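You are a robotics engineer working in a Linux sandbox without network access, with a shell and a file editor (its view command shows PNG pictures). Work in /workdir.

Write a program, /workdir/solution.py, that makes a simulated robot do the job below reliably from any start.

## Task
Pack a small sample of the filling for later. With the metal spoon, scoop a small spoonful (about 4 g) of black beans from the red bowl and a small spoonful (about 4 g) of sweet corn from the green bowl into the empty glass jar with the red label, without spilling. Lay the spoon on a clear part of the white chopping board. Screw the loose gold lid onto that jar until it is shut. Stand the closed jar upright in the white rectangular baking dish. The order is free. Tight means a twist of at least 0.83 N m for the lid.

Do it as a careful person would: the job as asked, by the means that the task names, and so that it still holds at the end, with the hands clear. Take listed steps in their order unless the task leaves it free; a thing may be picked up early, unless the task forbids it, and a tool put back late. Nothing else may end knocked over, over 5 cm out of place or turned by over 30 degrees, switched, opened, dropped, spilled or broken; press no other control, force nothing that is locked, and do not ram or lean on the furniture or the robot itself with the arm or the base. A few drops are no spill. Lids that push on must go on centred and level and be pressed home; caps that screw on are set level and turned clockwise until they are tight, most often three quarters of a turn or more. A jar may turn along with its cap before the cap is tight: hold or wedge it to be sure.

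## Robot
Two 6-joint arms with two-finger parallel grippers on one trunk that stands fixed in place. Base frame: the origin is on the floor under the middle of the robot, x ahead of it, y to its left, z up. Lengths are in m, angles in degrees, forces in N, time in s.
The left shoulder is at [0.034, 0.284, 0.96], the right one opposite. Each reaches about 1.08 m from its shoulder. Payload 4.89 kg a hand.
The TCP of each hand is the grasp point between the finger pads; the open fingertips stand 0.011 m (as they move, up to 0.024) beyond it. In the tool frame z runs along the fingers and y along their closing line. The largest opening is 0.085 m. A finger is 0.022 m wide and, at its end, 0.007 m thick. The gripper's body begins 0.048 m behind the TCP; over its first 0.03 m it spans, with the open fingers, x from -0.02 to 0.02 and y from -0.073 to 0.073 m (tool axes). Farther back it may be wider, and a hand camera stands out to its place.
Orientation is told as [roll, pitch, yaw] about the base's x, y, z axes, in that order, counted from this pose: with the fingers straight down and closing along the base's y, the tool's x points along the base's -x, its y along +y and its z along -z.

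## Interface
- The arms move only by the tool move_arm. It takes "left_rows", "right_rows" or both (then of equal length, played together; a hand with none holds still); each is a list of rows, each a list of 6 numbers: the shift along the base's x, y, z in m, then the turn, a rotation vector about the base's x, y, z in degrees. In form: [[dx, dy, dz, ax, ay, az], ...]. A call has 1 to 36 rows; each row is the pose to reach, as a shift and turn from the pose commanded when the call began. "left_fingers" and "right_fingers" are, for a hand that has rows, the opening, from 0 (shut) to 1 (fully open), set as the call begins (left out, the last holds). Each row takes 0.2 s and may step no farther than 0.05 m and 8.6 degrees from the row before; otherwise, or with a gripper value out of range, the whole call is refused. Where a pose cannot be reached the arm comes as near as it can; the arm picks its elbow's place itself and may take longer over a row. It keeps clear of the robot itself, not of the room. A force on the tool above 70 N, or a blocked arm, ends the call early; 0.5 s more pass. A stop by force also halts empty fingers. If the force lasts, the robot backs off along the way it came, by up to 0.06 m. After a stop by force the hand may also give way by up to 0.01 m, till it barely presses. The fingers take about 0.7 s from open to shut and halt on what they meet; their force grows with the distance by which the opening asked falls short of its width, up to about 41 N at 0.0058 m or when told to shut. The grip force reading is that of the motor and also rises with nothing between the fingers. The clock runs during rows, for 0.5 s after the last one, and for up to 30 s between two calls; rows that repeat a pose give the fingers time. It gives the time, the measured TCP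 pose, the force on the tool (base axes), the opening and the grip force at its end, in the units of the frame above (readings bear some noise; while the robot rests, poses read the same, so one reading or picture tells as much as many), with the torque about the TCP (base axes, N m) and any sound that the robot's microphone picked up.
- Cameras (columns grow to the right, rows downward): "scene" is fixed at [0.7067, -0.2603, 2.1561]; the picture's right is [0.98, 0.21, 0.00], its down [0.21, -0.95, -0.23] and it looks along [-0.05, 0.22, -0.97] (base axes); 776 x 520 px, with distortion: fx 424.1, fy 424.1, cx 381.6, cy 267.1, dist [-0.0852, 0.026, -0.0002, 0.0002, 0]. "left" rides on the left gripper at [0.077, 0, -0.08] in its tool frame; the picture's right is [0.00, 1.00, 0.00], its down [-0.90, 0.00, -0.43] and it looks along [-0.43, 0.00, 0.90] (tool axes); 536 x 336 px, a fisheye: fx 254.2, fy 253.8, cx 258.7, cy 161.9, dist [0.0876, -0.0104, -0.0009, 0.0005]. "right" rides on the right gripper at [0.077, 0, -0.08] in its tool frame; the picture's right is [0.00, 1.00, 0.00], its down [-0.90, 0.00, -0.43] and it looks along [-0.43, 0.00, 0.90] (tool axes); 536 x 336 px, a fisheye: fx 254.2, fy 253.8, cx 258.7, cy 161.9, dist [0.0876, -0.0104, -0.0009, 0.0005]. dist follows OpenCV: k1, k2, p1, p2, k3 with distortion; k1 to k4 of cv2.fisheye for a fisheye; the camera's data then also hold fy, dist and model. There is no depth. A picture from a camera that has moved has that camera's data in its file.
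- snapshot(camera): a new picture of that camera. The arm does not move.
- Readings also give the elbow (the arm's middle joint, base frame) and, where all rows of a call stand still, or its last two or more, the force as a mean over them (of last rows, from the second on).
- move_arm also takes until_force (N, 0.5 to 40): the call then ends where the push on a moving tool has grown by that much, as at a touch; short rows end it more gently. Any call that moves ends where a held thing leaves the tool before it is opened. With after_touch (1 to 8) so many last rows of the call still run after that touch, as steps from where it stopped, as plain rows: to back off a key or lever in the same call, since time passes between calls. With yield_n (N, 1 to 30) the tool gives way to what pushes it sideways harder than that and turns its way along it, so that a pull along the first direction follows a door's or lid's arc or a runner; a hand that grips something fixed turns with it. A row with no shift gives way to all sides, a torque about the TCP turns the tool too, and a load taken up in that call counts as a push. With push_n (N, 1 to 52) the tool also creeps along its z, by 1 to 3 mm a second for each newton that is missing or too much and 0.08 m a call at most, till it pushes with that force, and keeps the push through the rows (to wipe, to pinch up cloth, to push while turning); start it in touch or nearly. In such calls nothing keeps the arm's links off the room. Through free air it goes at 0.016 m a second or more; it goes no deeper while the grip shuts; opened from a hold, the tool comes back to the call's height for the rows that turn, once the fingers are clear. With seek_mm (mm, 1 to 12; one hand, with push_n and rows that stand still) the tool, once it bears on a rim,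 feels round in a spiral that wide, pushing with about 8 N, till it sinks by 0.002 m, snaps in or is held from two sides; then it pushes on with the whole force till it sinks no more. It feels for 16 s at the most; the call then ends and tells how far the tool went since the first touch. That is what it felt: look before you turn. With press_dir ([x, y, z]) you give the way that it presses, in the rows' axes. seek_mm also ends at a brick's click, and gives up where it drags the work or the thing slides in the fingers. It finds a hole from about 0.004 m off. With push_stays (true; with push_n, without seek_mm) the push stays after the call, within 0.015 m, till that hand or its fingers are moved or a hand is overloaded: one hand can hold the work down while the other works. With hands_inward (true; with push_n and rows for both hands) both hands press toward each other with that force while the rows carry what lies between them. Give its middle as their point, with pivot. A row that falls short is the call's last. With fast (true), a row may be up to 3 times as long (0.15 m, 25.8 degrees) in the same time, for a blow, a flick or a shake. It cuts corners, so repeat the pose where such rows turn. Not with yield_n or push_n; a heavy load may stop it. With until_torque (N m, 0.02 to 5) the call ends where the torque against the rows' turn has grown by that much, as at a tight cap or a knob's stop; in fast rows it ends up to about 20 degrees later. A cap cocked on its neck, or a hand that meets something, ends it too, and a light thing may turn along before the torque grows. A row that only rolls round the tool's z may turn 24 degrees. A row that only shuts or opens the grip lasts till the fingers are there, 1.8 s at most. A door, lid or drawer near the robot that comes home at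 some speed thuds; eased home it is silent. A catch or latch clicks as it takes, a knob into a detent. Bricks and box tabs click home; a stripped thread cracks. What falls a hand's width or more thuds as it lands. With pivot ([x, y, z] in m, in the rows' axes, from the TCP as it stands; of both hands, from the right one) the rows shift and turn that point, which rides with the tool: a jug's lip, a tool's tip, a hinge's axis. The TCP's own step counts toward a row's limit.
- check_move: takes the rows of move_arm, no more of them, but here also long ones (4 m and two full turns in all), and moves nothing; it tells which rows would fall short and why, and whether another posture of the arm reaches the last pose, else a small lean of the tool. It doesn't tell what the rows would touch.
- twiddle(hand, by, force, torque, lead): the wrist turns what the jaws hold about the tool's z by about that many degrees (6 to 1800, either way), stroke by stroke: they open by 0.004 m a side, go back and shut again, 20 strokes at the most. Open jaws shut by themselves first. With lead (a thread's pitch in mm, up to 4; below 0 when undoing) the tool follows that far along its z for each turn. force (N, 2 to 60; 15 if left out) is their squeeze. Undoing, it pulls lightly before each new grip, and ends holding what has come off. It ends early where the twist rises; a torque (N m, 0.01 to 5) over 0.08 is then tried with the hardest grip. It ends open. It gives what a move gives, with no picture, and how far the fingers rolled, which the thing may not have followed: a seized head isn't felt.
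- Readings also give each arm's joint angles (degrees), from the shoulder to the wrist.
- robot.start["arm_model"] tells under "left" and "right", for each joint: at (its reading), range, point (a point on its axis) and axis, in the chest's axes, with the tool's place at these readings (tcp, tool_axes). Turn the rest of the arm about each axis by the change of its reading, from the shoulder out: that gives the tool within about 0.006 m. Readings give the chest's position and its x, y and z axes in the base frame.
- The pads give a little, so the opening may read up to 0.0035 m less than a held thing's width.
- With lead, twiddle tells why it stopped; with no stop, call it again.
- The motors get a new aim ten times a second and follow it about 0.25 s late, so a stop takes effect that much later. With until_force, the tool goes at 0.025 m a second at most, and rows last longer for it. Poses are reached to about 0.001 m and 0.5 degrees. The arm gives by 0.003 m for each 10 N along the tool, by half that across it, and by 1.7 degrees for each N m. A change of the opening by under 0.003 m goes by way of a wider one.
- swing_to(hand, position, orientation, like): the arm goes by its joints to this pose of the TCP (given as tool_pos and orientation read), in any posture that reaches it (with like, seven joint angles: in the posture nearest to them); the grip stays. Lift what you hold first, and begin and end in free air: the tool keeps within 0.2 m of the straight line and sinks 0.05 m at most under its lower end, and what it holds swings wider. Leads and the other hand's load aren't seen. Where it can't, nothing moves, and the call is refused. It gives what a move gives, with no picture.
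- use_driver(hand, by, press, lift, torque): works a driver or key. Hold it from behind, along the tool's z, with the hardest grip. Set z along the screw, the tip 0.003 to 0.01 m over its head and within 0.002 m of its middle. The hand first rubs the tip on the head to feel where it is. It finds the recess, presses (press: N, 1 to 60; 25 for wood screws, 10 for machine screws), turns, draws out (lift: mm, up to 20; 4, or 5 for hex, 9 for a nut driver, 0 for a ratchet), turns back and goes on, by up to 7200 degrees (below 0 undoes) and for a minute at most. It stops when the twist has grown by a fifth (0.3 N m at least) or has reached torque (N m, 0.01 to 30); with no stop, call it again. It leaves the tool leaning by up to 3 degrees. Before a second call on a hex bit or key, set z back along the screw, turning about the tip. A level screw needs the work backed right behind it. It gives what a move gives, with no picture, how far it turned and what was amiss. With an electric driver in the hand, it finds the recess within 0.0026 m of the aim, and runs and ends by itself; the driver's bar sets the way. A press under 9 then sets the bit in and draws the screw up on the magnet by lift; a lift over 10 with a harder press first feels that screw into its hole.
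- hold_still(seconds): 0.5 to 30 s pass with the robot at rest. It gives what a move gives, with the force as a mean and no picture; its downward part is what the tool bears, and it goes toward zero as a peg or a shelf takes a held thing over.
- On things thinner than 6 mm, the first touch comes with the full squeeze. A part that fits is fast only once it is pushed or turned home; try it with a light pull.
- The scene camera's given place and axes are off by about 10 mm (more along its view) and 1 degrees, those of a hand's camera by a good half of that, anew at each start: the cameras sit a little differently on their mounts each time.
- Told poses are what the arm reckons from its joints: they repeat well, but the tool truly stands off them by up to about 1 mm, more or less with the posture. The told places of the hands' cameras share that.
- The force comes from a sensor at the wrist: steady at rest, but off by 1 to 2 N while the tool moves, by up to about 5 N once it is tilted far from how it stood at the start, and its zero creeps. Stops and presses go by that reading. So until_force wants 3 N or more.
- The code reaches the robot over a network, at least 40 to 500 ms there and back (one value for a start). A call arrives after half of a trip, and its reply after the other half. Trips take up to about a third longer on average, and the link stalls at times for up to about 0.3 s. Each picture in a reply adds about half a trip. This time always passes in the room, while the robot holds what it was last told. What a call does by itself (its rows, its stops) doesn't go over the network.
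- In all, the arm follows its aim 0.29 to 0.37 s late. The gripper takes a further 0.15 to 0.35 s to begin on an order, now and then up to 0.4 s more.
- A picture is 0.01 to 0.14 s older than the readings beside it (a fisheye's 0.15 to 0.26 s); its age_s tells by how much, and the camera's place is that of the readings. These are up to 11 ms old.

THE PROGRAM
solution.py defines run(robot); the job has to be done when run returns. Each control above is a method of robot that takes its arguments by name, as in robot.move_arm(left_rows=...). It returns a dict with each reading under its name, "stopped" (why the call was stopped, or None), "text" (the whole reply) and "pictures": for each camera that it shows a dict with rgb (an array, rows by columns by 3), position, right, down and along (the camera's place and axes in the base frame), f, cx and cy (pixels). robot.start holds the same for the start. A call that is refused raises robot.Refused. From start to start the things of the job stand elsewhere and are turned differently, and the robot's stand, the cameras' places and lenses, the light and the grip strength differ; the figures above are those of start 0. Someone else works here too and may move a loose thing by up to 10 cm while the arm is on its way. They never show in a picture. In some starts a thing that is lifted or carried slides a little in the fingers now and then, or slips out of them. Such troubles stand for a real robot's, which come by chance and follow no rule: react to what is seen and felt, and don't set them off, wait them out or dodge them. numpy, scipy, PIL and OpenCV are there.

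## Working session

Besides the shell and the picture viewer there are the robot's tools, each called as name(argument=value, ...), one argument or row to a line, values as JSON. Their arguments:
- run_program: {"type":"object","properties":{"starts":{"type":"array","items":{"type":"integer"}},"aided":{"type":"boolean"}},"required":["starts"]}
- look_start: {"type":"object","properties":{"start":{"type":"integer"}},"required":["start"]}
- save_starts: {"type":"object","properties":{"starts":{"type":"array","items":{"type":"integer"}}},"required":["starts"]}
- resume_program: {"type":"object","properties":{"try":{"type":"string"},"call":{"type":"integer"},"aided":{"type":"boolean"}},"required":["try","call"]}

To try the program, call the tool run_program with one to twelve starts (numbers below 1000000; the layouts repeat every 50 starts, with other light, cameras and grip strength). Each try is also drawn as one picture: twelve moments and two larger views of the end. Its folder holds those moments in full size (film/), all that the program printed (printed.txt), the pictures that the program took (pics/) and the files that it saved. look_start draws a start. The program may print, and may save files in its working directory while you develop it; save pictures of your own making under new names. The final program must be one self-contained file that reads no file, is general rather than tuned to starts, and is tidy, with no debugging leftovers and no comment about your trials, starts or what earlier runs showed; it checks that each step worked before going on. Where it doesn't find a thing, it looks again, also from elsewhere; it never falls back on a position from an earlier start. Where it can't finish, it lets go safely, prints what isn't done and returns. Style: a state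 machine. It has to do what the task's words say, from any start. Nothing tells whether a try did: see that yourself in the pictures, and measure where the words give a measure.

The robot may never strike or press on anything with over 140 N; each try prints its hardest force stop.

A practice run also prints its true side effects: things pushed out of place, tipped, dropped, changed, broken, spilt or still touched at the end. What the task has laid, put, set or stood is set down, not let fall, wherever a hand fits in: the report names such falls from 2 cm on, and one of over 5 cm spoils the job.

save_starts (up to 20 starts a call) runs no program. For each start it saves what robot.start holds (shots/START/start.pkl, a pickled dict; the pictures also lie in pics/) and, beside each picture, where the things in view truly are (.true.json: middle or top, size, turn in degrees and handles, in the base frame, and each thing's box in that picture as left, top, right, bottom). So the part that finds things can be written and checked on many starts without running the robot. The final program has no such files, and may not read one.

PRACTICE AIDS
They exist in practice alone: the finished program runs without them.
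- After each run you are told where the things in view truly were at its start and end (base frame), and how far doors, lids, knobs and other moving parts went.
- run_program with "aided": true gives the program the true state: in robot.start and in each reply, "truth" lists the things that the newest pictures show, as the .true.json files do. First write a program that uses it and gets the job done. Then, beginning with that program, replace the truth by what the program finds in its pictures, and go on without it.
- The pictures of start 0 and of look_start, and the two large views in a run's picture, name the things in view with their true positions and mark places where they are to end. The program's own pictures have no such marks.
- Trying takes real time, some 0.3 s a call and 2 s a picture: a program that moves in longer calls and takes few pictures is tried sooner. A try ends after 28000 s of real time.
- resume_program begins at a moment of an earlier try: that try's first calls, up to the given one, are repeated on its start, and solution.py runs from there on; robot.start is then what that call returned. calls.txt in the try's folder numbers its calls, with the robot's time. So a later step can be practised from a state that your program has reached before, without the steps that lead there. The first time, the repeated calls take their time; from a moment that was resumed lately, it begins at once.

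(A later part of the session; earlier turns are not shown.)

```bash
cd /workdir; cat dev/parts/25_things.py dev/parts/35_ways.py
```

```text
# ---------------------------------------------------------------- things

def circle(radius, height, count=32, half_arc=180):
    return np.array([radius * heading(yaw) + height * UP for yaw in np.linspace(-half_arc, half_arc, count + 1)])


def strokes(*lines, longest=0.012):
    """Lines through points, cut into short strokes: an array of pairs of points."""
    pieces = []
    for a, b in itertools.chain(*(zip(line, line[1:]) for line in map(np.asarray, lines))):
        cuts = np.linspace(a, b, int(np.ceil(np.linalg.norm(b - a) / longest)) + 1)
        pieces += zip(cuts, cuts[1:])
    return np.array(pieces)


def mirrored(line, *signs):
    return [np.asarray(line) * sign for sign in ((1, 1, 1),) + signs]


def dots(half_length, half_width, height, count=5):
    return np.array([(x, y, height) for x in np.linspace(-half_length, half_length, count)
                     for y in np.linspace(-half_width, half_width, count)])


def shifts(*reaches, step=0.0015):
    """Poses on a grid that reaches that far along x, y and z."""
    lines = [np.linspace(-reach, reach, 2 * round(reach / step) + 1) for reach in reaches]
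    return np.array([frame(shift) for shift in itertools.product(*lines)])


QUARTERS = ((1, -1, 1), (-1, 1, 1), (-1, -1, 1))


class Thing:
    """A thing on the counter or in a hand.  Its axes begin at the middle of its foot."""

    name = ""
    blocks = ()         # upright rounded boxes that cover it: half length, half width, rounding, height
    signs = ()          # what a picture shows of it: an edge or a tint, the strokes or points, a weight
    yaws = (0,)         # the turns in which it looks different
    lies = (frame(),)   # the ways in which it can lie, as poses in the level axes of its place
    plain = 0.75        # the likeness from which it counts as seen
    thinnest = 0.0      # a grip narrower than this has lost it
    level_only = False  # it may not be rolled over

    def __init__(self):
        self.rest, self.lie, self.carrier = None, frame(), None
        self.handled = False    # from then on it may also stand on the board or in the dish
        self.ruled_out = []     # places at which a close look has not found it

    def flanks(self, eye):
        """More signs, which depend on where the camera is (in the thing's axes)."""
        return []

    @contextlib.contextmanager
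    def supposed_at(self, place):
        """For planning: meanwhile it counts as standing at this place."""
        truly = self.rest, self.carrier
        self.rest, self.carrier = frame(place), None
        try:
            yield
        finally:
            self.rest, self.carrier = truly

    @property
    def pose(self):
        return self.carrier.pose @ self.carrier.hold if self.carrier else self.rest

    @property
    def place(self):
        return spot(self.pose)

    @property
    def yaw(self):
        return bearing(self.pose[:3, 0])


class Bowl(Thing):
    plain = 0.9

    def __init__(self, name, radius, height, tint, filling, piece, cover, trust):
        super().__init__()
        self.name, self.radius, self.height, self.filling = name, radius, height, filling
        self.piece = piece                  # the mass of one piece of the filling
        self.cover = cover                  # square mm of the spoon that a spoonful of the filling hides
        self.trust = trust                  # the share that a look into the jar has in judging what is in there
        self.mouth, self.level = radius - 0.004, height - 0.035
        self.depth = 0.005                  # how deep the next scoop goes
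        self.poured, self.given = 0.0, 0.0  # how much of the filling has left the spoon, and is in the jar
        self.blocks = [(0, 0, radius, height)]
        self.signs = [("edge", strokes(circle(radius - 0.0038, height, 40), circle(radius, height - 0.001, 40)), 1.0),
                      (tint, circle(radius - 0.0015, height), 0.3), (filling, dots(0.015, 0.015, height - 0.025), 0.3)]

    def weigh(self, spoon_pose, view):
        """The mass of the heap on the spoon."""
        return SPOONFUL * (load_on(spoon_pose, view, self.filling) / self.cover) ** 1.5


class Jar(Thing):
    name, radius, height, mouth = "jar", 0.0375, 0.158, 0.023
    label = (0.017, 0.092)      # the heights of its edges
    girth = 0.069               # a grip narrower than this no longer has it by the body
    blocks = [(0, 0, radius, 0.125), (0, 0, 0.031, 0.163)]
    balls = np.array([(0, 0, z, 0.038) for z in (0.038, 0.08, 0.125)]
                     + [(*point, 0.012) for point in circle(0.026, 0.012, 8)])
    signs = [("edge", strokes(circle(0.0244, height, 32), circle(0.0272, height - 0.001, 32)), 0.7),
             ("edge", strokes(circle(radius, label[1], 24)), 0.3), ("edge", strokes(circle(radius, label[0], 24)), 0.1),
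             ("red", circle(0.025, 0.07), 0.1)]
    plain, thinnest, level_only = 0.6, 0.045, True

    def flanks(self, eye):
        half_arc = np.degrees(np.arccos(min(self.radius / np.hypot(*eye[:2]), 0.9)))
        sides = [[self.radius * heading(yaw) + z * UP for z in self.label] for yaw in (-half_arc, half_arc)]
        arcs = np.array([circle(self.radius, z, 24, 0.85 * half_arc) for z in self.label])
        facing = attitude(bearing(eye)).T
        return [("edge", strokes(*sides) @ facing, 0.45), ("edge", strokes(*arcs) @ facing, 0.35),
                ("red", (arcs[1] - 0.0025 * UP) @ facing, 0.2), ("red", (arcs[1] + 0.006 * UP) @ facing, -0.1)]


class Lid(Thing):
    name, radius, height = "lid", 0.0305, 0.0145
    blocks = [(0, 0, radius, height)]
    balls = np.array([(*point, 0.008) for point in circle(0.023, 0.008, 8)])
    signs = [("edge", strokes(circle(0.0295, 0.0135)), 0.7), ("yellow", circle(0.026, height), 0.4),
             ("yellow", circle(0.038, 0.012), -0.4)]
    thinnest = 0.04

    def flanks(self, eye):
        return [("edge", strokes(circle(self.radius, 0.003, 16, 60)) @ attitude(bearing(eye)).T, 0.15)]


class Spoon(Thing):
    name, height = "spoon", 0.018
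    blocks = [(0.08, 0.004, 0.015, height)]
    balls = np.array([(-0.04, 0, 0.007, 0.007), (-0.01, 0, 0.012, 0.007), (0.02, 0, 0.016, 0.007),
                      (0.052, 0, 0.016, 0.016), (0.078, 0, 0.016, 0.016)])
    edge = np.array([(-0.0945, 0, 0.003), (-0.093, 0.004, 0.003), (-0.088, 0.006, 0.002), (-0.07, 0.006, 0.002),
                     (-0.05, 0.0052, 0.005), (-0.025, 0.0043, 0.009), (0, 0.0035, 0.0135), (0.025, 0.003, 0.017),
                     (0.031, 0.0035, 0.016), (0.035, 0.008, 0.0145), (0.04, 0.0135, 0.014), (0.046, 0.017, 0.014),
                     (0.053, 0.019, 0.014), (0.06, 0.0195, 0.014), (0.067, 0.019, 0.014), (0.074, 0.0172, 0.014),
                     (0.081, 0.0145, 0.014), (0.087, 0.011, 0.014), (0.092, 0.0062, 0.014), (0.0945, 0, 0.014)])
    tip = edge[-1]
    hub = np.array([0.064, 0.0, 0.038])     # the centre about which its bowl rocks
    underside = np.array([(0, 0), (-0.005, -0.006), (-0.015, -0.011), (-0.029, -0.014), (-0.045, -0.012),
                          (-0.055, -0.006), (-0.061, 0), (-0.07, 0.002), (-0.0945, -0.0015), (-0.145, -0.01),
                          (-0.175, -0.014), (-0.189, -0.013)])      # along and up, from the tip
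    outline = [("edge", strokes(*mirrored(edge[8:], (1, -1, 1)), longest=0.005), 0.9),
               ("edge", strokes(*mirrored(edge[:8], (1, -1, 1)), longest=0.013), 0.7)]
    hollow = dots(0.012, 0.01, 0.012, 3) + (0.06, 0, 0)
    signs = outline + [("grey", hollow, 0.3), ("white", hollow, -0.4), ("grey", edge[2:8] * (1, 0, 1), 0.15),
                       ("grey", np.concatenate(mirrored(edge[3:18] + (0, 0.01, 0), (1, -1, 1))), -0.15),
                       ("red", edge * (1, 0, 1), -0.7)]
    lies = [frame(neck * UP, attitude(0, pitch, roll)) @ frame(-0.0135 * UP)
            for neck, pitch, roll in ((0.0135, 0, 0), (0.0135, 0, 16), (0.0135, 0, -16), (0.0055, 3, 180))]
    yaws, plain, thinnest = range(0, 360, 4), 0.8, 0.0012


class Board(Thing):
    name, height, floor = "board", 0.009, 0.009
    blocks = [(0.19, 0.126, 0.01, height)]
    edge = [(0, 0.136, height), (0.19, 0.136, height), (0.2, 0.126, height), (0.2, 0, height)]
    signs = [("edge", strokes(*mirrored(edge, *QUARTERS), longest=0.02), 1.0),
             ("white", dots(0.18, 0.12, height, 7), 0.3)]
    yaws, plain = range(0, 180, 3), 0.92


class Dish(Thing):
    name, height, floor = "dish", 0.06, 0.006
    blocks = [(0.115, 0.08, 0.025, height), (0.15, 0.04, 0.015, height)]
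    edge = [(x, y, 0.06) for x, y in ((0, 0.104), (0.113, 0.104), (0.131, 0.096), (0.139, 0.078), (0.139, 0.062),
                                      (0.16, 0.048), (0.165, 0.038), (0.165, 0))]
    signs = [("edge", strokes(*mirrored(edge, *QUARTERS), longest=0.016), 1.0),
             ("white", dots(0.125, 0.09, height, 7), 0.3)]
    yaws, plain = range(0, 180, 3), 0.92


WORK_AREA = Chart((0.38, -0.58), (1.13, 0.8), 0.0025)
CLUTTER = 0.13          # beyond the work area, things are taken to stand this high
AISLE = 0.3             # the counter comes no nearer than this


class Room:
    """The counter and what is known to stand on it."""

    def __init__(self, counter):
        self.counter = counter
        self.beans = Bowl("bean bowl", 0.062, 0.074, "red", "black", 0.5, 480, 0.8)
        self.corn = Bowl("corn bowl", 0.056, 0.072, "green", "yellow", 0.27, 545, 0.3)
        self.jar, self.lid, self.spoon, self.board, self.dish = Jar(), Lid(), Spoon(), Board(), Dish()
        self.things = [self.board, self.dish, self.beans, self.corn, self.jar, self.lid, self.spoon]

    def _distances(self, points, ignore):
        """For each block of the things that stand here, how far the points are beside it and above it."""
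        for thing in self.things:
            if thing.rest is None or thing.carrier or thing in ignore:
                continue
            local = (points - thing.place) @ thing.pose[:3, :3]
            for half_length, half_width, rounding, height in thing.blocks:
                beyond = np.maximum(np.abs(local[..., :2]) - (half_length, half_width), 0)
                yield np.hypot(beyond[..., 0], beyond[..., 1]) - rounding, local[..., 2] - height

    def footroom(self, points, ignore=()):
        """As seen from above, the least distance of the points from the things that stand here."""
        return min((beside.min() for beside, _ in self._distances(points, ignore)), default=1.0)

    def ground(self, thing, place):
        """The height at which the thing stands, if it stands at this place."""
        for tray in (self.board, self.dish):
            if thing.handled and self.footroom(place, [other for other in self.things if other is not tray]) < 0:
                return self.counter + tray.floor
        return self.counter

    def stand(self, thing):
        """Take it that a thing which has left the hand has come to rest below."""
        thing.rest = frame(at_height(thing.place, self.ground(thing, thing.place)), attitude(thing.yaw))

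    def clearance(self, balls, ignore=()):
        """For each set of balls, its least distance from the counter and the things that stand here."""
        x, y, height = balls[..., 0], balls[..., 1], balls[..., 2] - self.counter
        (front, right), (back, left) = WORK_AREA.low, WORK_AREA.high
        unseen = np.maximum(np.minimum(np.minimum(left - y, y - right), back - x), front - x), height - CLUTTER
        least = np.maximum(height, AISLE - x)
        for beside, above in [unseen, *self._distances(balls[..., :3], ignore)]:
            outside = np.hypot(np.maximum(beside, 0), np.maximum(above, 0))
            least = np.minimum(least, outside + np.minimum(np.maximum(beside, above), 0))
        return (least - balls[..., 3]).min(-1)
# ---------------------------------------------------------------- ways of the spoon

SPOONFUL = 4.0
SCATTER = 110           # square mm that a gram of either filling covers in a single layer
PACKING = 1.1           # how much tighter a heap lies on the spoon once it has been carried
CARRY_PITCH = 3         # a load is carried nearly level, so that it lies in the spoon's hollow
SPOON_PICK, LID_PICK = 0.026, 0.0225    # the TCP's height over the thing's foot in a grasp from above
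SPOON_GRIP = frame((-0.078, 0.0, 0.003), aim(0, 18)) @ frame((0.0, 0.0, -PAD_MIDDLE))


def spoon_grasp(x=0.0, tilt=0.0, turn=0.0):
    """The tool's pose, in the axes of the lying spoon, that pinches its handle at x, tilted about the handle."""
    handle = np.interp(x, Spoon.edge[:, 0], Spoon.edge[:, 2])
    lift = SPOON_PICK - handle + 0.015 * abs(np.sin(np.radians(tilt)))
    return frame((x, 0.0, handle), attitude(0, 0, tilt)) @ frame(lift * UP, aim(turn, 90))


def jar_grip(yaw, dip, roll=180):
    """The tool's pose, in the jar's axes, that grips its body from the side."""
    return drawn_back(frame((0.082 + 0.0003 * dip) * UP, aim(yaw, dip, roll)), 0.00022 * dip)


def spoon_at(tip, yaw, pitch, roll=0.0):
    return frame(tip, attitude(yaw, pitch, roll)) @ frame(-Spoon.tip)


def least_pitch(behind, above):
    """The flattest pitch at which the spoon clears a rim that far behind and above its tip."""
    for pitch in np.arange(0.0, 89.0, 0.5):
        along, _, up = attitude(0, pitch) @ np.insert(Spoon.underside, 1, 0, axis=1)[::-1].T
        if np.interp(-behind, along, up) >= above + 0.003 / np.cos(np.radians(pitch)):
            return pitch
    return 89.0


def course(vessel, keys):
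    """Fill in a course of the tip (rows: ahead of the axis, height, pitch, roll) so that it clears the rim."""
    keys = np.array([(*key, 0.0)[:4] for key in keys])
    marks = np.r_[0, np.cumsum(np.ceil(np.abs(np.diff(keys, axis=0) / (0.005, 0.005, 5, 10)).max(1)))]
    rows = np.column_stack([np.interp(np.arange(marks[-1] + 1), marks, values) for values in keys.T])
    rows[:, 2] = [max(pitch, least_pitch(ahead + vessel.mouth, vessel.height - z)) for ahead, z, pitch, _ in rows]
    return rows


def spoon_way(vessel, yaw, rows):
    return np.array([spoon_at(vessel.place + ahead * heading(yaw) + z * UP, yaw, pitch, roll)
                     for ahead, z, pitch, roll in rows])


def showing(bowl):
    """Where the spoon is held up to the cameras."""
    return 0.0, bowl.height + 0.06, CARRY_PITCH


def scooping(bowl):
    """Dip the tip into the filling, push it to the far wall and lift it along the wall."""
    level, wall, bottom = bowl.level, bowl.mouth - 0.0085, bowl.level - bowl.depth
    return course(bowl, [showing(bowl), (-0.01, level + 0.03, 45), (-0.016, level + 0.012, 52), (-0.003, bottom, 52),
                         (0.012, bottom, 38), (wall - 0.02, bottom, 25), (wall - 0.005, bottom + 0.003, 20),
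                         (wall - 0.002, level + 0.004, 15), (wall, level + 0.014, 10), (wall, bowl.height + 0.002, 5),
                         (wall - 0.01, bowl.height + 0.025, CARRY_PITCH), showing(bowl)])


def emptying(bowl, winding):
    """Roll the spoon over, low in the bowl, so that its load falls back."""
    low = (0.02, bowl.level + 0.024, 35)
    return course(bowl, [showing(bowl), low, (*low, -80 * winding), (0.01, bowl.height + 0.02, 25, -30 * winding),
                         showing(bowl)])


def pouring(jar):
    """From just short of the jar, put the tip into its mouth and tip the spoon."""
    keys = [(-0.025, 0.046, CARRY_PITCH), (0.012, 0.03, 8), (0.012, 0.006, 25), (0.012, -0.005, 38),
            (0.008, -0.013, 50), (0.008, -0.018, 62), (0.008, -0.018, 68)]
    return course(jar, [(ahead, jar.height + z, pitch) for ahead, z, pitch in keys])


def clear_places(board, view):
    """Poses in which the spoon lies on bare board, each with its distance from all else."""
    chart = Chart((-0.16, -0.136), (0.16, 0.136), 0.002)
    rgb, seen = view.sample(placed(board.pose, chart.points(board.height)))
    bare = seen & (rgb[..., 2] > 0.6 * np.median(rgb[seen][:, 2]))
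    free = chart.step * ndimage.distance_transform_edt(np.pad(bare, 1))[1:-1, 1:-1]
    outline = np.concatenate(mirrored(Spoon.edge, (1, -1, 1)))
    for x, y, yaw in itertools.product(np.linspace(-0.12, 0.12, 17), np.linspace(-0.1, 0.1, 17), range(0, 360, 15)):
        pose = frame((x, y, board.height), attitude(yaw))
        margin = ndimage.map_coordinates(free, chart.cell(placed(pose, outline)).T, order=0).min()
        if margin > 0.008:
            yield board.pose @ pose, margin


def laying(hold, rest, pitch):
    """The tool's way to lay the spoon: its bowl is set down first, then the handle turns down between the pads."""
    from_hub = frame(-Spoon.hub) @ np.linalg.inv(hold) @ frame(PAD_MIDDLE * UP)
    rocked = [rest @ frame(Spoon.hub, attitude(0, angle)) @ from_hub for angle in np.linspace(pitch, 7, 4)]
    way = [drawn_back(frame(spot(pads), rocked[0][:3, :3]), PAD_MIDDLE) for pads in rocked]
    return [raised(way[0], 0.05), *way]


def over_jar(place, yaw, height):
    """The tool's pose that holds the lid's lower edge that high over the rim of a jar at this place."""
    return frame(place + (Jar.height + LID_PICK + height) * UP, aim(yaw, 90))


def disk(cells):
    return cv2.getStructuringElement(cv2.MORPH_ELLIPSE, (cells, cells))


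def load_mask(spoon_pose, view, filling):
    """A chart of the spoon's bowl, and where on it the filling lies.

    The filling's reflections are left out: they lie apart in the bowl's back part, or are darker than it.
    """
    chart = Chart((0.03, -0.026), (0.102, 0.026), 0.0005)
    points = chart.points(0.013)
    rim = np.concatenate([Spoon.edge[10:], (Spoon.edge[10:] * (1, -1, 1))[::-1]])
    inside = cv2.fillPoly(np.zeros(chart.shape, np.uint8), [np.round(chart.cell(rim)[:, ::-1]).astype(np.int32)], 1) > 0
    light = view.sample(placed(spoon_pose, points))[0].mean(2) + 3
    if filling == "black":
        covered = light < 0.6 * np.median(light[inside & (points[..., 0] < 0.06)])
    else:
        covered = view.sample(placed(spoon_pose, points), view.tints[filling])[0] > 0.5
    covered = ndimage.binary_opening(ndimage.binary_closing(covered, disk(7)) & inside, disk(7))
    covered = ndimage.binary_propagation(covered & (points[..., 0] > 0.07), mask=covered)
    if covered.any():
        covered &= ~ndimage.binary_opening(light < 0.55 * np.percentile(light[covered], 65), iterations=2)
    return chart, covered


def load_on(spoon_pose, view, filling):
    """The area of the spoon's bowl that the filling covers, in square mm."""
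    chart, covered = load_mask(spoon_pose, view, filling)
    return float(covered.sum() * (1000 * chart.step) ** 2)


def mass_in(jar, view, bowl):
    """The mass of this bowl's filling that lies scattered on the jar's floor, as seen through its mouth."""
    chart = Chart.around((0.0, 0.0), 0.04, 0.0005)
    points = chart.points(0.008)
    inside = np.linalg.norm(points[..., :2], axis=2) < 0.034
    red, green, blue = np.moveaxis(np.log(view.sample(placed(jar.pose, points))[0] + 6), 2, 0)
    if bowl.filling == "black":
        floor = cv2.morphologyEx(red, cv2.MORPH_CLOSE, disk(31))
        covered = red < np.minimum(floor - 0.42, np.median(red[inside]) - 0.25)
    else:
        yellowness = green - blue - 0.5 * (red - green)
        covered = yellowness > np.percentile(yellowness[inside], 35) + 0.15
    covered = ndimage.binary_opening(ndimage.binary_closing(covered, disk(5)) & inside, disk(7))
    patches = np.bincount(ndimage.label(covered)[0].ravel())[1:] * (1000 * chart.step) ** 2
    return float(np.maximum(patches / SCATTER, bowl.piece).sum())
```

```bash
cd /workdir; cat dev/parts/27_find.py; cat dev/parts/10_head.py; cat dev/logger.py
```

```text
# ---------------------------------------------------------------- finding things

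SHARP = 0.42            # pictures taken from farther away count for less
Fit = collections.namedtuple("Fit", "likeness rest lie")


def likeliest(fits):
    return max(fits, key=lambda fit: fit.likeness, default=Fit(0.0, None, None))


def likeness(thing, poses, views, signs=None):
    """For each pose, how well the views show the thing there: about 0 for not at all, 1 for plainly."""
    eyes = [(view.origin - spot(poses).mean(0)) @ poses[0, :3, :3] for view in views]
    distances = np.linalg.norm(eyes, axis=1)
    sums, shares = 0.0, 0.0
    for view, eye, trust in zip(views, eyes, (min(distances.min(), SHARP) / distances) ** 4):
        shown = [*(thing.signs if signs is None else signs), *thing.flanks(eye)]
        values, seen = zip(*(evidence(view, poses, kind, where) for kind, where, _ in shown))
        sums, shares = sums + trust * np.array(values), shares + trust * np.array(seen)
    return np.array([weight for _, _, weight in shown]) @ (sums / np.maximum(shares, 0.6))


def evidence(view, poses, kind, where):
    """For each pose, how much of one sign the view shows, and how much of it is in sight."""
    if kind == "edge":
        first, last = placed(poses, where[:, 0]), placed(poses, where[:, 1])
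        step = view.pixels(last) - view.pixels(first)
        angle = 2 * np.arctan2(step[..., 1], step[..., 0])
        field, seen = view.sample((first + last) / 2, view.edges)
        values = field[..., 0] * np.cos(angle) + field[..., 1] * np.sin(angle)
    else:
        values, seen = view.sample(placed(poses, where), view.tints[kind])
    return (values * seen).mean(1), seen.mean(1)


def climb(score, pose, moves, rounds=4):
    """Step the pose by mixes of these moves (shift, then turn, in its own axes) while the score grows."""
    mixes = np.array(list(itertools.product((0, -1, 1), repeat=len(moves)))) @ np.array(moves, float)
    best = None
    for size in 0.5 ** np.arange(rounds):
        steps = np.tile(np.eye(4), (len(mixes), 1, 1))
        steps[:, :3, 3] = size * mixes[:, :3]
        steps[:, :3, :3] = Rotation.from_rotvec(size * mixes[:, 3:], degrees=True).as_matrix()
        for _ in range(6):
            scores = score(pose @ steps)
            pose, best = pose @ steps[scores.argmax()], scores.max()
            if scores.argmax() == 0:
                break
    return pose, float(best)


def charted(views, chart, z, layer):
    """What the views show on a level, as a mean that favours the near ones; layer reads one view."""
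    points = chart.points(z)
    total, weights = 0.0, 0.0
    for view in views:
        values, seen = layer(view, points)
        weight = (seen / np.linalg.norm(points - view.origin, axis=2) ** 2)[..., None]
        total, weights = total + np.atleast_3d(values) * weight, weights + weight
    return (total / (weights + 1.0)).astype(np.float32)


def edge_layer(view, points):
    """The edge field, with its angles counted from the base's x."""
    field, seen = view.sample(points, view.edges)
    along_x, along_y = np.gradient(view.pixels(points), axis=(0, 1))
    half = 0.5 * np.arctan2(field[..., 1], field[..., 0])
    x = np.cos(half) * along_y[..., 1] - np.sin(half) * along_y[..., 0]
    y = np.sin(half) * along_x[..., 0] - np.cos(half) * along_x[..., 1]
    angle = 2 * np.arctan2(y, x)
    return np.hypot(field[..., 0], field[..., 1])[..., None] * np.dstack([np.cos(angle), np.sin(angle)]), seen


def proposals(thing, views, chart, base):
    """Poses of a thing that stands at the height base within the chart, the likeliest first."""
    reach = int(max(np.abs(where[..., :2]).max() for _, where, _ in thing.signs) * 1.25 / chart.step) + 5
    wide = Chart(chart.low - reach * chart.step, chart.high + reach * chart.step, chart.step)
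    layers = []
    for kind, where, weight in thing.signs:
        level = base + where[..., 2].mean()
        if kind == "edge":
            field = smooth(charted(views, wide, level, edge_layer), 0.6)
            steps = where[:, 1] - where[:, 0]
            angles = 2 * np.arctan2(steps[:, 1], steps[:, 0])
            layers += [(field[..., axis], where.mean(1), weight, angles - axis * np.pi / 2) for axis in (0, 1)]
        else:
            image = charted(views, wide, level, lambda view, points: view.sample(points, view.tints[kind]))
            layers.append((image[..., 0], where, weight, None))
    rows, columns = chart.shape
    best, best_yaw = np.full(chart.shape, -9, np.float32), np.zeros(chart.shape)
    for yaw in thing.yaws:
        score = np.zeros(chart.shape, np.float32)
        for image, points, weight, angles in layers:
            cells = np.round((points @ attitude(yaw).T)[:, :2] / chart.step).astype(int) + reach
            factors = np.ones(len(points)) if angles is None else np.cos(angles + 2 * np.radians(yaw))
            for (i, j), factor in zip(cells, np.float32(weight * factors / len(points))):
                score += factor * image[i:i + rows, j:j + columns]
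        best_yaw[score > best], best = yaw, np.maximum(score, best)
    peaks = np.argwhere(best == ndimage.maximum_filter(best, 9))
    for peak in sorted(map(tuple, peaks), key=lambda peak: -best[peak]):
        yield frame(at_height(chart.place(peak), base), attitude(best_yaw[peak]))


def settled(thing, pose, views, reach=0.0):
    """How the views show a thing best that stands near this pose: the likeness, its level pose and its lie."""
    guesses = pose @ shifts(reach, reach, 0.0)
    moves = [(0.002, 0, 0, 0, 0, 0), (0, 0.002, 0, 0, 0, 0)] + [(0, 0, 0, 0, 0, 1.5)] * (len(thing.yaws) > 1)

    def fit(lie):
        def score(poses):
            return likeness(thing, poses @ lie, views) - 0.02 * (lie is not thing.lies[0])

        rest, best = climb(score, guesses[score(guesses).argmax()], moves)
        return Fit(best, rest, lie)

    return likeliest(map(fit, thing.lies))


def close_up(jar, view):
    """How far a hand that faces the jar sees it off its place, ahead and aside; the axes of that, and its likeness."""
    facing = attitude(bearing(jar.place - view.origin))
    ahead, aside = np.arange(-20, 31) * 0.003, np.arange(-12, 13) * 0.001
    offsets = np.array(list(itertools.product(ahead, aside, (-0.0015, 0, 0.0015))))
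    poses = np.array([frame(jar.place + facing @ offset, facing) for offset in offsets])
    scores = likeness(jar, poses, [view], ())
    best = np.argmax(scores - 2 * np.minimum(np.abs(offsets[:, 0]), 0.02))
    return offsets[best], facing, scores[best]


def find(thing, views, chart, base, allowed):
    """The fit at the allowed place within the chart at which the views show the thing best."""
    poses = itertools.islice(filter(allowed, proposals(thing, views, chart, base)), 6)
    return likeliest(settled(thing, pose, views) for pose in poses)


def in_hand(spoon, views, rolls=()):
    """The pose at which the views show the held spoon best, and its likeness.

    It may have slid or pitched between the pads; it is also tried with these rolls about its handle.
    """
    def score(poses):
        return likeness(spoon, poses, views, spoon.outline)

    pads = spoon.carrier.pose @ frame(PAD_MIDDLE * UP)
    pitches = np.array([frame(axes=attitude(0, pitch)) for pitch in np.arange(-24, 24.1, 1.2)])
    pitched = pads @ pitches @ np.linalg.inv(pads)
    pivot = frame(spot(pads), spoon.pose[:3, :3])
    moves = np.diag([0.001, 0.0007, 0.001, 3.0, 0.7, 0.5])[[0, 1, 2, 3, 4, 5] if len(rolls) else [0, 1, 2, 4, 5]]
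    starts = []
    for roll in (0, *rolls):
        rolled = pivot @ frame(axes=attitude(0, 0, roll)) @ np.linalg.inv(pivot) @ spoon.pose
        guesses = (pitched[:, None] @ rolled @ shifts(0.015, 0.003, 0.0)).reshape(-1, 4, 4)
        starts.append(guesses[score(guesses).argmax()])
    starts = [starts[k] for k in np.argsort(-score(np.array(starts)))[:3]]
    return max((climb(score, start, moves, rounds=2) for start in (spoon.pose, *starts)), key=lambda fit: fit[1])
"""Spoon beans and corn into a jar, lay the spoon on the board, shut the jar, stand it in the dish.

The job is a state machine (class Job).  Both hand cameras calibrate themselves on the
pattern of the counter; every thing is found in their pictures and looked at again just
before it is used.  The left hand picks the spoon up and passes it to the right hand,
which scoops, pours and lays it down.  The left hand holds the jar while the right hand
screws the lid on.  Lengths are in m, angles in degrees, forces in N, masses in g.
A pose is a 4 x 4 matrix in the base frame.
"""
import collections
import contextlib
import itertools
import time

import cv2
import numpy as np
from scipy import ndimage
from scipy.optimize import least_squares
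from scipy.spatial.transform import Rotation, Slerp

UP = np.array([0.0, 0.0, 1.0])
FINGERS_DOWN = np.diag([-1.0, 1.0, -1.0])


class Trouble(Exception):
    """A step cannot be done as things stand."""


class OutOfReach(Trouble):
    """No pose or route keeps within the joints' ranges and clear of the room."""


class Lost(Trouble):
    """A thing is not where it was thought to be."""

    def __init__(self, thing, how):
        super().__init__(f"the {thing.name} {how}")
        self.thing = thing


# ---------------------------------------------------------------- geometry

def frame(position=(0.0, 0.0, 0.0), axes=np.eye(3)):
    pose = np.eye(4)
    pose[:3, :3], pose[:3, 3] = axes, position
    return pose


def spot(pose):
    return pose[..., :3, 3]


def placed(pose, points):
    """Points that are given in the axes of a pose (or of many), in the base frame."""
    return np.asarray(points) @ pose[..., :3, :3].swapaxes(-1, -2) + spot(pose)[..., None, :]


def shifted(pose, shift):
    return frame(shift) @ pose


def raised(pose, height):
    return shifted(pose, height * UP)


def drawn_back(pose, distance):
    return pose @ frame((0.0, 0.0, -distance))


def attitude(yaw, pitch=0.0, roll=0.0):
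    """Axes whose x heads along yaw and dips by pitch, rolled about that x."""
    return Rotation.from_euler("ZYX", [yaw, pitch, roll], degrees=True).as_matrix()


def aim(yaw, dip, roll=0.0):
    """Tool axes: the fingers head along yaw and dip; with no roll the camera is on top."""
    return attitude(yaw, dip, roll) @ np.array([[0.0, 0.0, 1.0], [0.0, -1.0, 0.0], [1.0, 0.0, 0.0]])


def heading(yaw):
    return np.array([np.cos(np.radians(yaw)), np.sin(np.radians(yaw)), 0.0])


def bearing(vector):
    return float(np.degrees(np.arctan2(vector[1], vector[0])))


def at_height(xy, z):
    return np.array([xy[0], xy[1], z], float)


def apart(a, b):
    """Distance between two places as seen from above."""
    return float(np.hypot(a[0] - b[0], a[1] - b[1]))


def strides(poses):
    """Lengths and turns of the steps between successive poses."""
    poses = np.asarray(poses)
    cosine = (np.einsum("nij,nij->n", poses[1:, :3, :3], poses[:-1, :3, :3]) - 1) / 2
    return np.linalg.norm(np.diff(spot(poses), axis=0), axis=1), np.degrees(np.arccos(np.clip(cosine, -1, 1)))


def between(poses, marks, wanted):
    """Poses at the wanted marks, along a way that passes the given poses at their marks."""
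    poses, wanted = np.asarray(poses), np.clip(wanted, marks[0], marks[-1])
    result = np.tile(np.eye(4), (len(wanted), 1, 1))
    result[:, :3, :3] = Slerp(marks, Rotation.from_matrix(poses[:, :3, :3]))(wanted).as_matrix()
    result[:, :3, 3] = np.column_stack([np.interp(wanted, marks, values) for values in spot(poses).T])
    return result


def paced(poses, step, swing):
    """Marks that count the steps along a way, where a step may be that long and turn that far."""
    lengths, turns = strides(poses)
    return np.r_[0.0, np.cumsum(np.maximum(lengths / step, turns / swing) + 1e-6)]


def subdivided(poses, step=0.015, swing=6.0):
    marks = paced(poses, step, swing)
    return between(poses, marks, np.union1d(marks, np.arange(0.0, marks[-1])))




# ---- development logging
import pickle, traceback, functools
LOG={'views':[],'events':[]}; TAG=['']; CTX={}
NAMES={'bean bowl':'bean bowl','corn bowl':'corn bowl','sauce jar':'jar','lid':'lid','spoon':'spoon','chopping board':'board','dish':'dish'}
np.set_printoptions(suppress=True,precision=4,linewidth=200)
_LOGF=open('log.txt','w'); _TRACE=open('trace.txt','w'); say=print
def print(*a,**k): say(*a,**k,file=_LOGF,flush=True)
def now(): return CTX['job'].link.readings['t']
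def true_of(thing):
    for t in CTX['job'].link.readings.get('truth') or []:
        if NAMES.get(t['name'])==thing.name and (thing.name!='board' or 'top' in t): return t
_vinit=View.__init__
def _vlog(self,picture,hand,err,balls):
    _vinit(self,picture,hand,err,balls)
    e=dict(hand=hand,err=np.array(err),balls=balls.astype(np.float32),origin=self.told_origin,sum=int(self.rgb.sum()),tag=TAG[0])
    job=CTX.get('job')
    if job and hasattr(job,'arms'):
        for A in job.arms: e[A.name]=dict(pose=A.pose,gap=A.gap,hold=A.hold,held=A.held.name if A.held else None)
        r=job.link.readings; e['t']=r['t']; e['truth']=r.get('truth')
        e['belief']={t.name:t.pose for t in job.room.things if t.rest is not None}; e['counter']=job.room.counter
        for A in job.arms:
            t=A.held and true_of(A.held)
            if t and A.name==hand: print('  %.0f held %s off %s tilt %s gap %.4f'%(r['t'],A.held.name,((t['centre']-placed(A.held.pose,[(0,0,A.held.height/2)])[0])@A.held.pose[:3,:3]*1000).round(1),t.get('tilt'),A.gap))
    LOG['views'].append(e); self.entry=e; self.index=len(LOG['views'])-1
View.__init__=_vlog
_climb=climb
def climb(*a,**k):
    r=_climb(*a,**k); CTX.setdefault('scores',[]).append(r[1]); return r
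def wrapm(name,after=None,before=None):
    f=getattr(Job,name)
    @functools.wraps(f)
    def g(self,*a,**k):
        c=before(self,*a,**k) if before else None
        r=f(self,*a,**k)
        if after: after(self,r,c,*a,**k)
        return r
    setattr(Job,name,g)
wrapm('__init__',before=lambda self,robot: CTX.update(job=self))
def err_of(thing):
    t=true_of(thing)
    if not t: return ''
    return 'err %s'%((thing.place[:2]-np.array(t.get('centre') or t['top'])[:2])*1000).round(1)
_close_up=close_up
def close_up(jar,view):
    r=_close_up(jar,view); t=true_of(jar)
    print('  %.0f own view %d %.2f off %s'%(now(),view.index,r[2],(r[0]*1000).round(1)),'true off %s'%((t['centre']-jar.place)@r[1]*1000).round(1)[:2] if t else '')
    return r
def _loc(self,r,c,thing,views,*a,**k):
    sc=sorted(CTX['scores'],reverse=True)
    print('  %.0f locate %s %s views %s best %.2f rest %s'%(now(),thing.name,r,[v.index for v in views][-2:],sc[0] if sc else 0,' '.join('%.2f'%s for s in sc[1:4])), '%s %d %s lie %s'%(thing.place[:2].round(4),round(thing.yaw),err_of(thing),[k for k,l in enumerate(thing.lies) if l is thing.lie]) if r else '')
wrapm('locate',_loc,lambda self,*a,**k: CTX.update(scores=[]))
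def _refit(self,r,c,views):
    sp=self.room.spoon
    d=np.linalg.inv(c)@sp.pose
    for v in views: v.entry['spoon']=sp.pose
    t=true_of(sp)
    print('  %.0f refit %s %.2f views %s shift %s turn %s'%(now(),'roll %.0f'%sp.carrier.spoon_roll,max(CTX['scores']),[v.index for v in views],(spot(d)*1000).round(1),Rotation.from_matrix(d[:3,:3]).as_rotvec(True).round(1)), 'err %s'%((placed(sp.pose,[(0,0,sp.height/2)])[0]-t['centre'])*1000).round(1) if t else '')
wrapm('refit',_refit,lambda self,views: CTX.update(scores=[]) or self.room.spoon.pose)
_cal=calibrate
def calibrate(*a):
    r=_cal(*a); print('  calibrated z %.4f'%r[1],len(r[2]),(r[0]['left']*1000).round(1),(r[0]['right']*1000).round(1)); return r
def _insp(self,r,c,vessel):
    b=self.to_scoop[0]; LOG['views'][-2]['tag']='load %s %.4f'%(b.filling,b.depth); print('load %s %s depth %.4f -> %.2f g (%d)'%(vessel.name,b.filling,b.depth,r[0],(r[0]/4)**(2/3)*b.cover))
wrapm('inspect',_insp)
_mass_in=mass_in
def mass_in(jar,view,f):
    r=_mass_in(jar,view,f); view.entry['tag']='in jar'; print('load IN JAR %s %.2f g'%(f.filling,r)); return r
def snapshot_state(job,state):
    return dict(state=state,calls=CTX.get('calls',0),counter=job.room.counter,rest=[t.rest for t in job.room.things],
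        arms=[(a.mount_error,a.held.name if a.held else None,a.hold,a.grounded) for a in job.arms],
        to_scoop=[b.name for b in job.to_scoop],done=set(job.done),bare=job.bare,lid_turn=job.lid_turn,spoonful=job.spoonful,shifting=job.shifting,extra=[{k:v for k,v in t.__dict__.items() if k in('lie','handled','level_only','depth','given','poured')} for t in job.room.things])
def restore(job,s):
    job.room.counter=s['counter']; by={t.name:t for t in job.room.things}
    for t,r in zip(job.room.things,s['rest']): t.rest=r
    for a,(e,h,hold,anch) in zip(job.arms,s['arms']):
        a.mount_error,a.hold,a.grounded=e,hold,anch
        if h: a.held=by[h]; by[h].carrier=a
    job.to_scoop=[by[n] for n in s['to_scoop']]; job.done=set(s['done'])
    job.shifting=s.get('shifting',False); job.bare,job.lid_turn,job.spoonful=s['bare'],s['lid_turn'],s['spoonful']
    for t,e in zip(job.room.things,s['extra']): t.__dict__.update(e)
for _n in [n for n in 'survey feel_counter pick_spoon shift_spoon pass_spoon pass_back scoop pour lay_spoon hold_jar pick_lid set_lid tighten undo_lid retake_lid carry_jar grip_jar move_jar right_jar finish recover give_up'.split() if hasattr(Job,n)]:
    def _b(self,*a,_n=_n,**k):
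        TAG[0]=_n; print('== %s t=%.0f call=%d'%(_n,now(),CTX.get('calls',0))); LOG['events'].append(snapshot_state(self,_n))
        if _n==globals().get('STOP_AT'): raise SystemExit
    wrapm(_n,before=_b)
_call=Link.call
def _lcall(self,control,**a):
    before=self.readings; r=_call(self,control,**a); CTX['calls']=CTX.get('calls',0)+1
    if any('sound' in k or 'heard' in k for k in r): print('  %.0f'%r['t'],{k:r[k] for k in r if 'sound' in k or 'heard' in k})
    if control=='move_arm' and not r.get('stopped') and 'push_n' not in a:
        for n in('left','right'):
            if n+'_rows' in a:
                miss=np.array(r[n+'_tool_pos'])-before[n+'_tool_pos']-np.array(a[n+'_rows'][-1][:3])
                if np.linalg.norm(miss)>0.003: print('  %.0f SHORT %s miss %s at %s %s q %s'%(r['t'],n,(miss*1000).round(),r[n+'_tool_pos'],r[n+'_orientation'],r[n+'_joint angles']),[l for l in r['text'].splitlines() if not l.startswith(('left_','right_','t:','chest'))])
    if control=='check_move':
        if 'short' in r['text'] or not CTX.get('chk'): CTX['chk']=1; print('  CHECK',r['text'][:300],list(r))
        return r
    if control!='snapshot':
        for n in('left','right'):
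            if n+'_rows' in a or a.get('hand')==n: say(CTX['calls'],'%.1f'%r['t'],TAG[0],n,len(a.get(n+'_rows',[])),'row',np.round(a.get(n+'_rows',[[0]])[-1],4),{k:v for k,v in a.items() if 'rows' not in k},'->',r[n+'_tool_pos'],r[n+'_orientation'],'F',r[n+'_force'],r[n+'_ft_torque'],'gap',r[n+'_finger_gap'],r[n+'_finger_force'],r.get('stopped') or '',file=_TRACE,flush=True)
    if control=='twiddle': print('  rolled',r.get('fingers rolled'),r.get('strokes'),'gaps',r['left_finger_gap'],r['right_finger_gap'])
    if 'push_n' in a: print('  push: lid at %.4f'%(CTX['job'].room.jar.place[2]+Jar.height-CTX['job'].room.lid.place[2]),r['right_force'],r['right_ft_torque'],((CTX['job'].room.lid.place-CTX['job'].room.jar.place)[:2]*1000).round(1))
    if r.get('stopped'): print('  %.0f stop [%s] %s'%(r['t'],control,r['stopped'][:70]),'L',np.array(r['left_tool_pos']),np.array(r['left_force']),'R',np.array(r['right_tool_pos']),np.array(r['right_force']))
    return r
Link.call=_lcall
_run=run
def run(robot):
    try:
        if globals().get('RESUME'):
            s=pickle.loads(RESUME); CTX['calls']=s['calls']
            robot.start.setdefault('arm_model',s['arm_model']); LOG['arm_model']=s['arm_model']
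            job=Job(robot); restore(job,s); job.run(getattr(job,s['state']))
        else:
            LOG['arm_model']=robot.start['arm_model']; _run(robot)
    except SystemExit: pass
    except Exception: print(traceback.format_exc(limit=-6)); say(traceback.format_exc(limit=-1)[-300:])
    finally:
        print('end t=%.0f'%now()); say(sorted(CTX['job'].done)); pickle.dump(LOG,open('log.pkl','wb'))
```

```bash
cd /workdir; cat /tmp/bfit2.py; cat dev/bset.py; head -c 1500 dev/blabels.py; grep -n "level_only" dev/parts/30_arm.py; grep -ln to_scoop dev/*.py; cat dev/dry.py | head -120
```

```text
import sys; sys.path.insert(0,'/workdir/dev')
exec(open('/workdir/dev/off.py').read()); from blabels import labels
S=pickle.load(open('/tmp/bset.pkl','rb')); N=labels(S); ch=Chart((0.03, -0.026), (0.102, 0.026), 0.0005); pts=ch.points(0.013)
rim = np.concatenate([Spoon.edge[10:], (Spoon.edge[10:] * (1, -1, 1))[::-1]])
inside = cv2.fillPoly(np.zeros(ch.shape, np.uint8), [np.round(ch.cell(rim)[:, ::-1]).astype(np.int32)], 1) > 0
for s in S:
    L=np.log(cv2.GaussianBlur(s['rgb'].astype(np.float32),(0,0),1.5)+6); s['d']=L-np.median(L[inside&(pts[...,0]<0.06)],axis=0)
def morph(m,op,k): return cv2.morphologyEx(m.astype(np.uint8),op,disk(k))>0
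def mask(s,w=0.5,p0=0.05,hi=-0.3,lo=-1.3,close=7,op=7,dk=9,grow=3,**_):
    d=s['d']; b=d.mean(2); p=w*d[...,0]+(1-w)*d[...,2]-d[...,1]
    m=morph(morph((p>p0)&(b<hi),cv2.MORPH_CLOSE,close)&inside,cv2.MORPH_OPEN,op)
    return m&~morph(morph(b<lo,cv2.MORPH_OPEN,dk),cv2.MORPH_DILATE,grow)
I=sorted(N); n=np.array([N[i] for i in I],float); W=1/(1+0.1*n)
def score(P,show=False):
    A=np.array([mask(S[i],**P).sum()/4 for i in I]); X=np.column_stack([A,A**2])
    k=np.linalg.lstsq(X*W[:,None],n*W,rcond=None)[0]; e=X@k-n
    if show:
        print(P,'k',k,[ '%d-%d: %.2f sd %.2f max %.1f'%(a,b,e[(n>=a)&(n<=b)].mean(),e[(n>=a)&(n<=b)].std(),abs(e[(n>=a)&(n<=b)]).max()) for a,b in((0,0),(1,3),(4,7),(8,20))]); return A,e
    return np.sqrt(((e*W)**2).mean())
if __name__=='__main__':
  P=dict(w=0.5,p0=0.05,hi=-0.3,lo=-1.3,close=7,op=7,dk=9,grow=3)
  G=dict(w=[0,0.2,0.35,0.5,0.65],p0=[0.02,0.035,0.05,0.07,0.09,0.12,0.15],hi=[0.5,0,-0.15,-0.3,-0.45,-0.6],lo=[-1,-1.15,-1.3,-1.45,-1.6,-1.8,-3],close=[3,5,7,9,11,15],op=[3,5,7,9],dk=[3,5,9,11,13,15],grow=[1,3,5,7,9])
  for it in range(3):
    for k,vs in G.items():
        r=[(score({**P,k:v}),v) for v in vs]; P[k]=min(r)[1]
        if it==2: print(k,' '.join('%s:%.3f'%(v,x) for x,v in r))
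  A,e=score(P,True); print(len(I),[(I[j],int(n[j]),round(e[j],1)) for j in np.argsort(-abs(e*W))[:14]])
"""all bean-load views with what the jar says about them -> /tmp/bset.pkl"""
import sys,glob,pickle; sys.path.insert(0,'/workdir/dev')
exec(open('/workdir/dev/off.py').read())
S=[]; ch=Chart((0.03, -0.026), (0.102, 0.026), 0.0005)
for d in sorted(glob.glob('/workdir/runs/03[4-9]_*')+glob.glob('/workdir/runs/04*')):
    try: vs,log=loadrun(d)
    except Exception as e: continue
    room=Room(0.91); prev=0; k=0; mine=[]
    for i,v in enumerate(vs):
        if v.hand=='left' and v.tag.startswith('load black') and 'spoon' in v.log:
            P=v.log['spoon']; at='jar' if apart(placed(P,[(0.08,0,0)])[0],spot(v.log['belief']['jar']))<0.06 else 'bowl'
            mine.append(dict(run=d.split('/')[-1].replace('_start','/'),k=k,at=at,rgb=v.sample(placed(P,ch.points(0.013)))[0],n=None,depth=float(v.tag.split()[2]))); k+=1
        if v.hand=='left' and v.tag=='in jar' and mine and vs[i-2].tag.startswith('load black'):
            room.jar.rest=v.log['belief']['jar']; m=mass_in(room.jar,v,room.beans); mine[-1]['jar']=(m-prev)*2; prev=m
    S+=mine
pickle.dump(S,open('/tmp/bset.pkl','wb')); print(len(S))
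HAND={145:0,147:3,148:3,149:0,150:0,151:1,152:0,153:2,154:4,155:4,156:2,157:2,158:2,159:2,160:2,161:2,162:2,163:2,165:2,166:1,167:1,168:0,169:0,174:5,175:5,176:0,177:0,179:1,180:1,181:0,182:0,183:1,184:1,185:0,186:0,187:9,188:9,189:0,190:0,197:15,198:15,199:0,200:0,203:2,204:9,205:9,206:0,207:0,208:0,209:0,216:7,217:7,218:0,219:0,223:6,224:6,225:0,226:0,227:2,228:1,229:0,230:0,231:0,232:0,234:2,235:3,237:6,238:6,239:0,240:0,
241:1,242:3,243:3,244:0,245:0,246:0,248:5,249:5,250:0,251:0,252:0,253:1,254:1,255:0,256:0,260:3,261:3,262:2,263:0,264:0,265:1,266:1,267:0,268:0,269:0,270:2,271:2,272:0,273:0,274:0,276:3,277:3,278:2,279:2,280:2,281:5,282:0,283:1,284:1,285:0,286:0,287:0,288:3,312:0,314:7,315:7,316:0}
HAND.update({i:0 for i in range(289,312,3)})
def labels(S):
    N=dict(HAND)
    for i,s in enumerate(S):
        if 145<=i<317: continue
        if s['k']==0: N[i]=0
        if 'jar' in s and S[i-2]['at']=='bowl' and S[i-1]['at']=='jar' and not(s['run']=='035/166' and s['k']<5):
            n=round(s['jar']*(0.95 if s['jar']>8 else 1)); N[i]=0; N[i-1]=N[i-2]=n
    return N
253:        upright = self.held and self.held.level_only
dev/fallback_030.py
dev/logger.py
dev/x_cheap.py
dev/x_corn.py
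dev/x_dump.py
dev/x_flip.py
dev/x_lid.py
dev/x_weigh.py
import sys; sys.path.insert(0,'/workdir/dev')
exec(open('/workdir/dev/off.py').read())
import traceback
JOB=[]; TAG=['']; EXPERIMENT={'black':[0.003],'yellow':[0.008]}
class Dry(FakeRobot):
    def move_arm(s,**a):
        if 'until_force' in a and s.state in('hold_jar','move_jar','shift_spoon','set_lid','carry_jar','lay_spoon'): 
            r=FakeRobot.move_arm(s,**a); J=JOB[0]; J.link.readings={**J.link.readings,**s.r}; jar=J.room.jar
            if s.state in('carry_jar','move_jar') and jar.place[2]>0.915: r=dict(s.r,stopped=None)
            else: s.stops(a); r=dict(s.r,stopped='as much as was asked')
        else: r=FakeRobot.move_arm(s,**a); r['stopped']=None
        for n in('left','right'):
            if a.get(n+'_fingers')==0: r[n+'_finger_gap']=s.r[n+'_finger_gap']={'pick_spoon':0.0076,'shift_spoon':0.0076,'pass_spoon':0.012,'pass_back':0.0076,'pick_lid':0.061,'set_lid':0.061,'tighten':0.061,'hold_jar':0.075,'grip_jar':0.075,'move_jar':0.075}.get(s.state,0)
        return r
    def check_move(s,**a): return {}
    def stops(s,a):
        for n in('left','right'):
            if n+'_rows' in a and s.state not in('lay_spoon','shift_spoon'): s.r[n+'_tool_pos']=s.r[n+'_tool_pos']+0.008*UP
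        return True
def dry(k,rng=None,verbose=False):
    rb=Dry(k); job=Job(rb); T=true_things(k); job.room.counter=0.91; JOB[:]=[job]; SEEN[0]=0
    if rng is not None:
        for _ in range(100):
            n=rng.choice(['jar','lid','spoon','beans','corn']); P=shifted(T[n],heading(rng.uniform(0,360))*rng.uniform(0.04,0.1))
            if P[0,3]>0.45 and all(apart(spot(P),spot(T[m]))>(0.13 if m not in('board','dish') else 0.2) for m in T if m!=n): T[n]=P; break
    for n,p in T.items(): getattr(job.room,n).rest=p@frame((-0.02*(n=='board'),0,0))
    job.locate=lambda *a,**k: True; job.refit=lambda *a:None
    state=job.survey; out=[]
    while state:
        rb.state=state.__name__; r0=rb.rows; t=time.time()
        try: state=state()
        except Trouble as e: out.append(f'FAIL {rb.state}: {e}'); break
        out.append(f'{rb.state[:9]} {rb.rows-r0}'+(f'({time.time()-t:.0f}s)' if time.time()-t>2.5 else ''))
        if len(out)>30: break
    print(k,' | '.join(out),'injar',len(SEENJ),flush=True); SEENJ.clear(); return job
Arm.look=lambda self:None; Arm.view_of=lambda *a:None
close_up=lambda jar,view:(np.zeros(3),np.eye(3),1.0)
SEEN=[0]
def load_on(p,v,f):
    if JOB[0].link.robot.state=='pour':
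        SEEN[0]+=1
        if SEEN[0]%2==0: return 0
    return 490 if f=="black" else 550
def mass_in(*a): SEENJ.append(1); return 4.0
SEENJ=[]
calibrate=lambda *a:({'left':0,'right':0},0.91,np.array([(x,y,0.91) for x in np.arange(0.5,0.8,0.02) for y in np.arange(-0.5,0.6,0.02)]))
if os.path.exists('/workdir/dev/dry_stubs.py'): exec(open('/workdir/dev/dry_stubs.py').read())
if __name__=='__main__':
    seed=int(os.environ.get('SEED',0))
    for k in map(int,sys.argv[1:]): dry(k,np.random.default_rng(seed*100+k) if seed else None)
```

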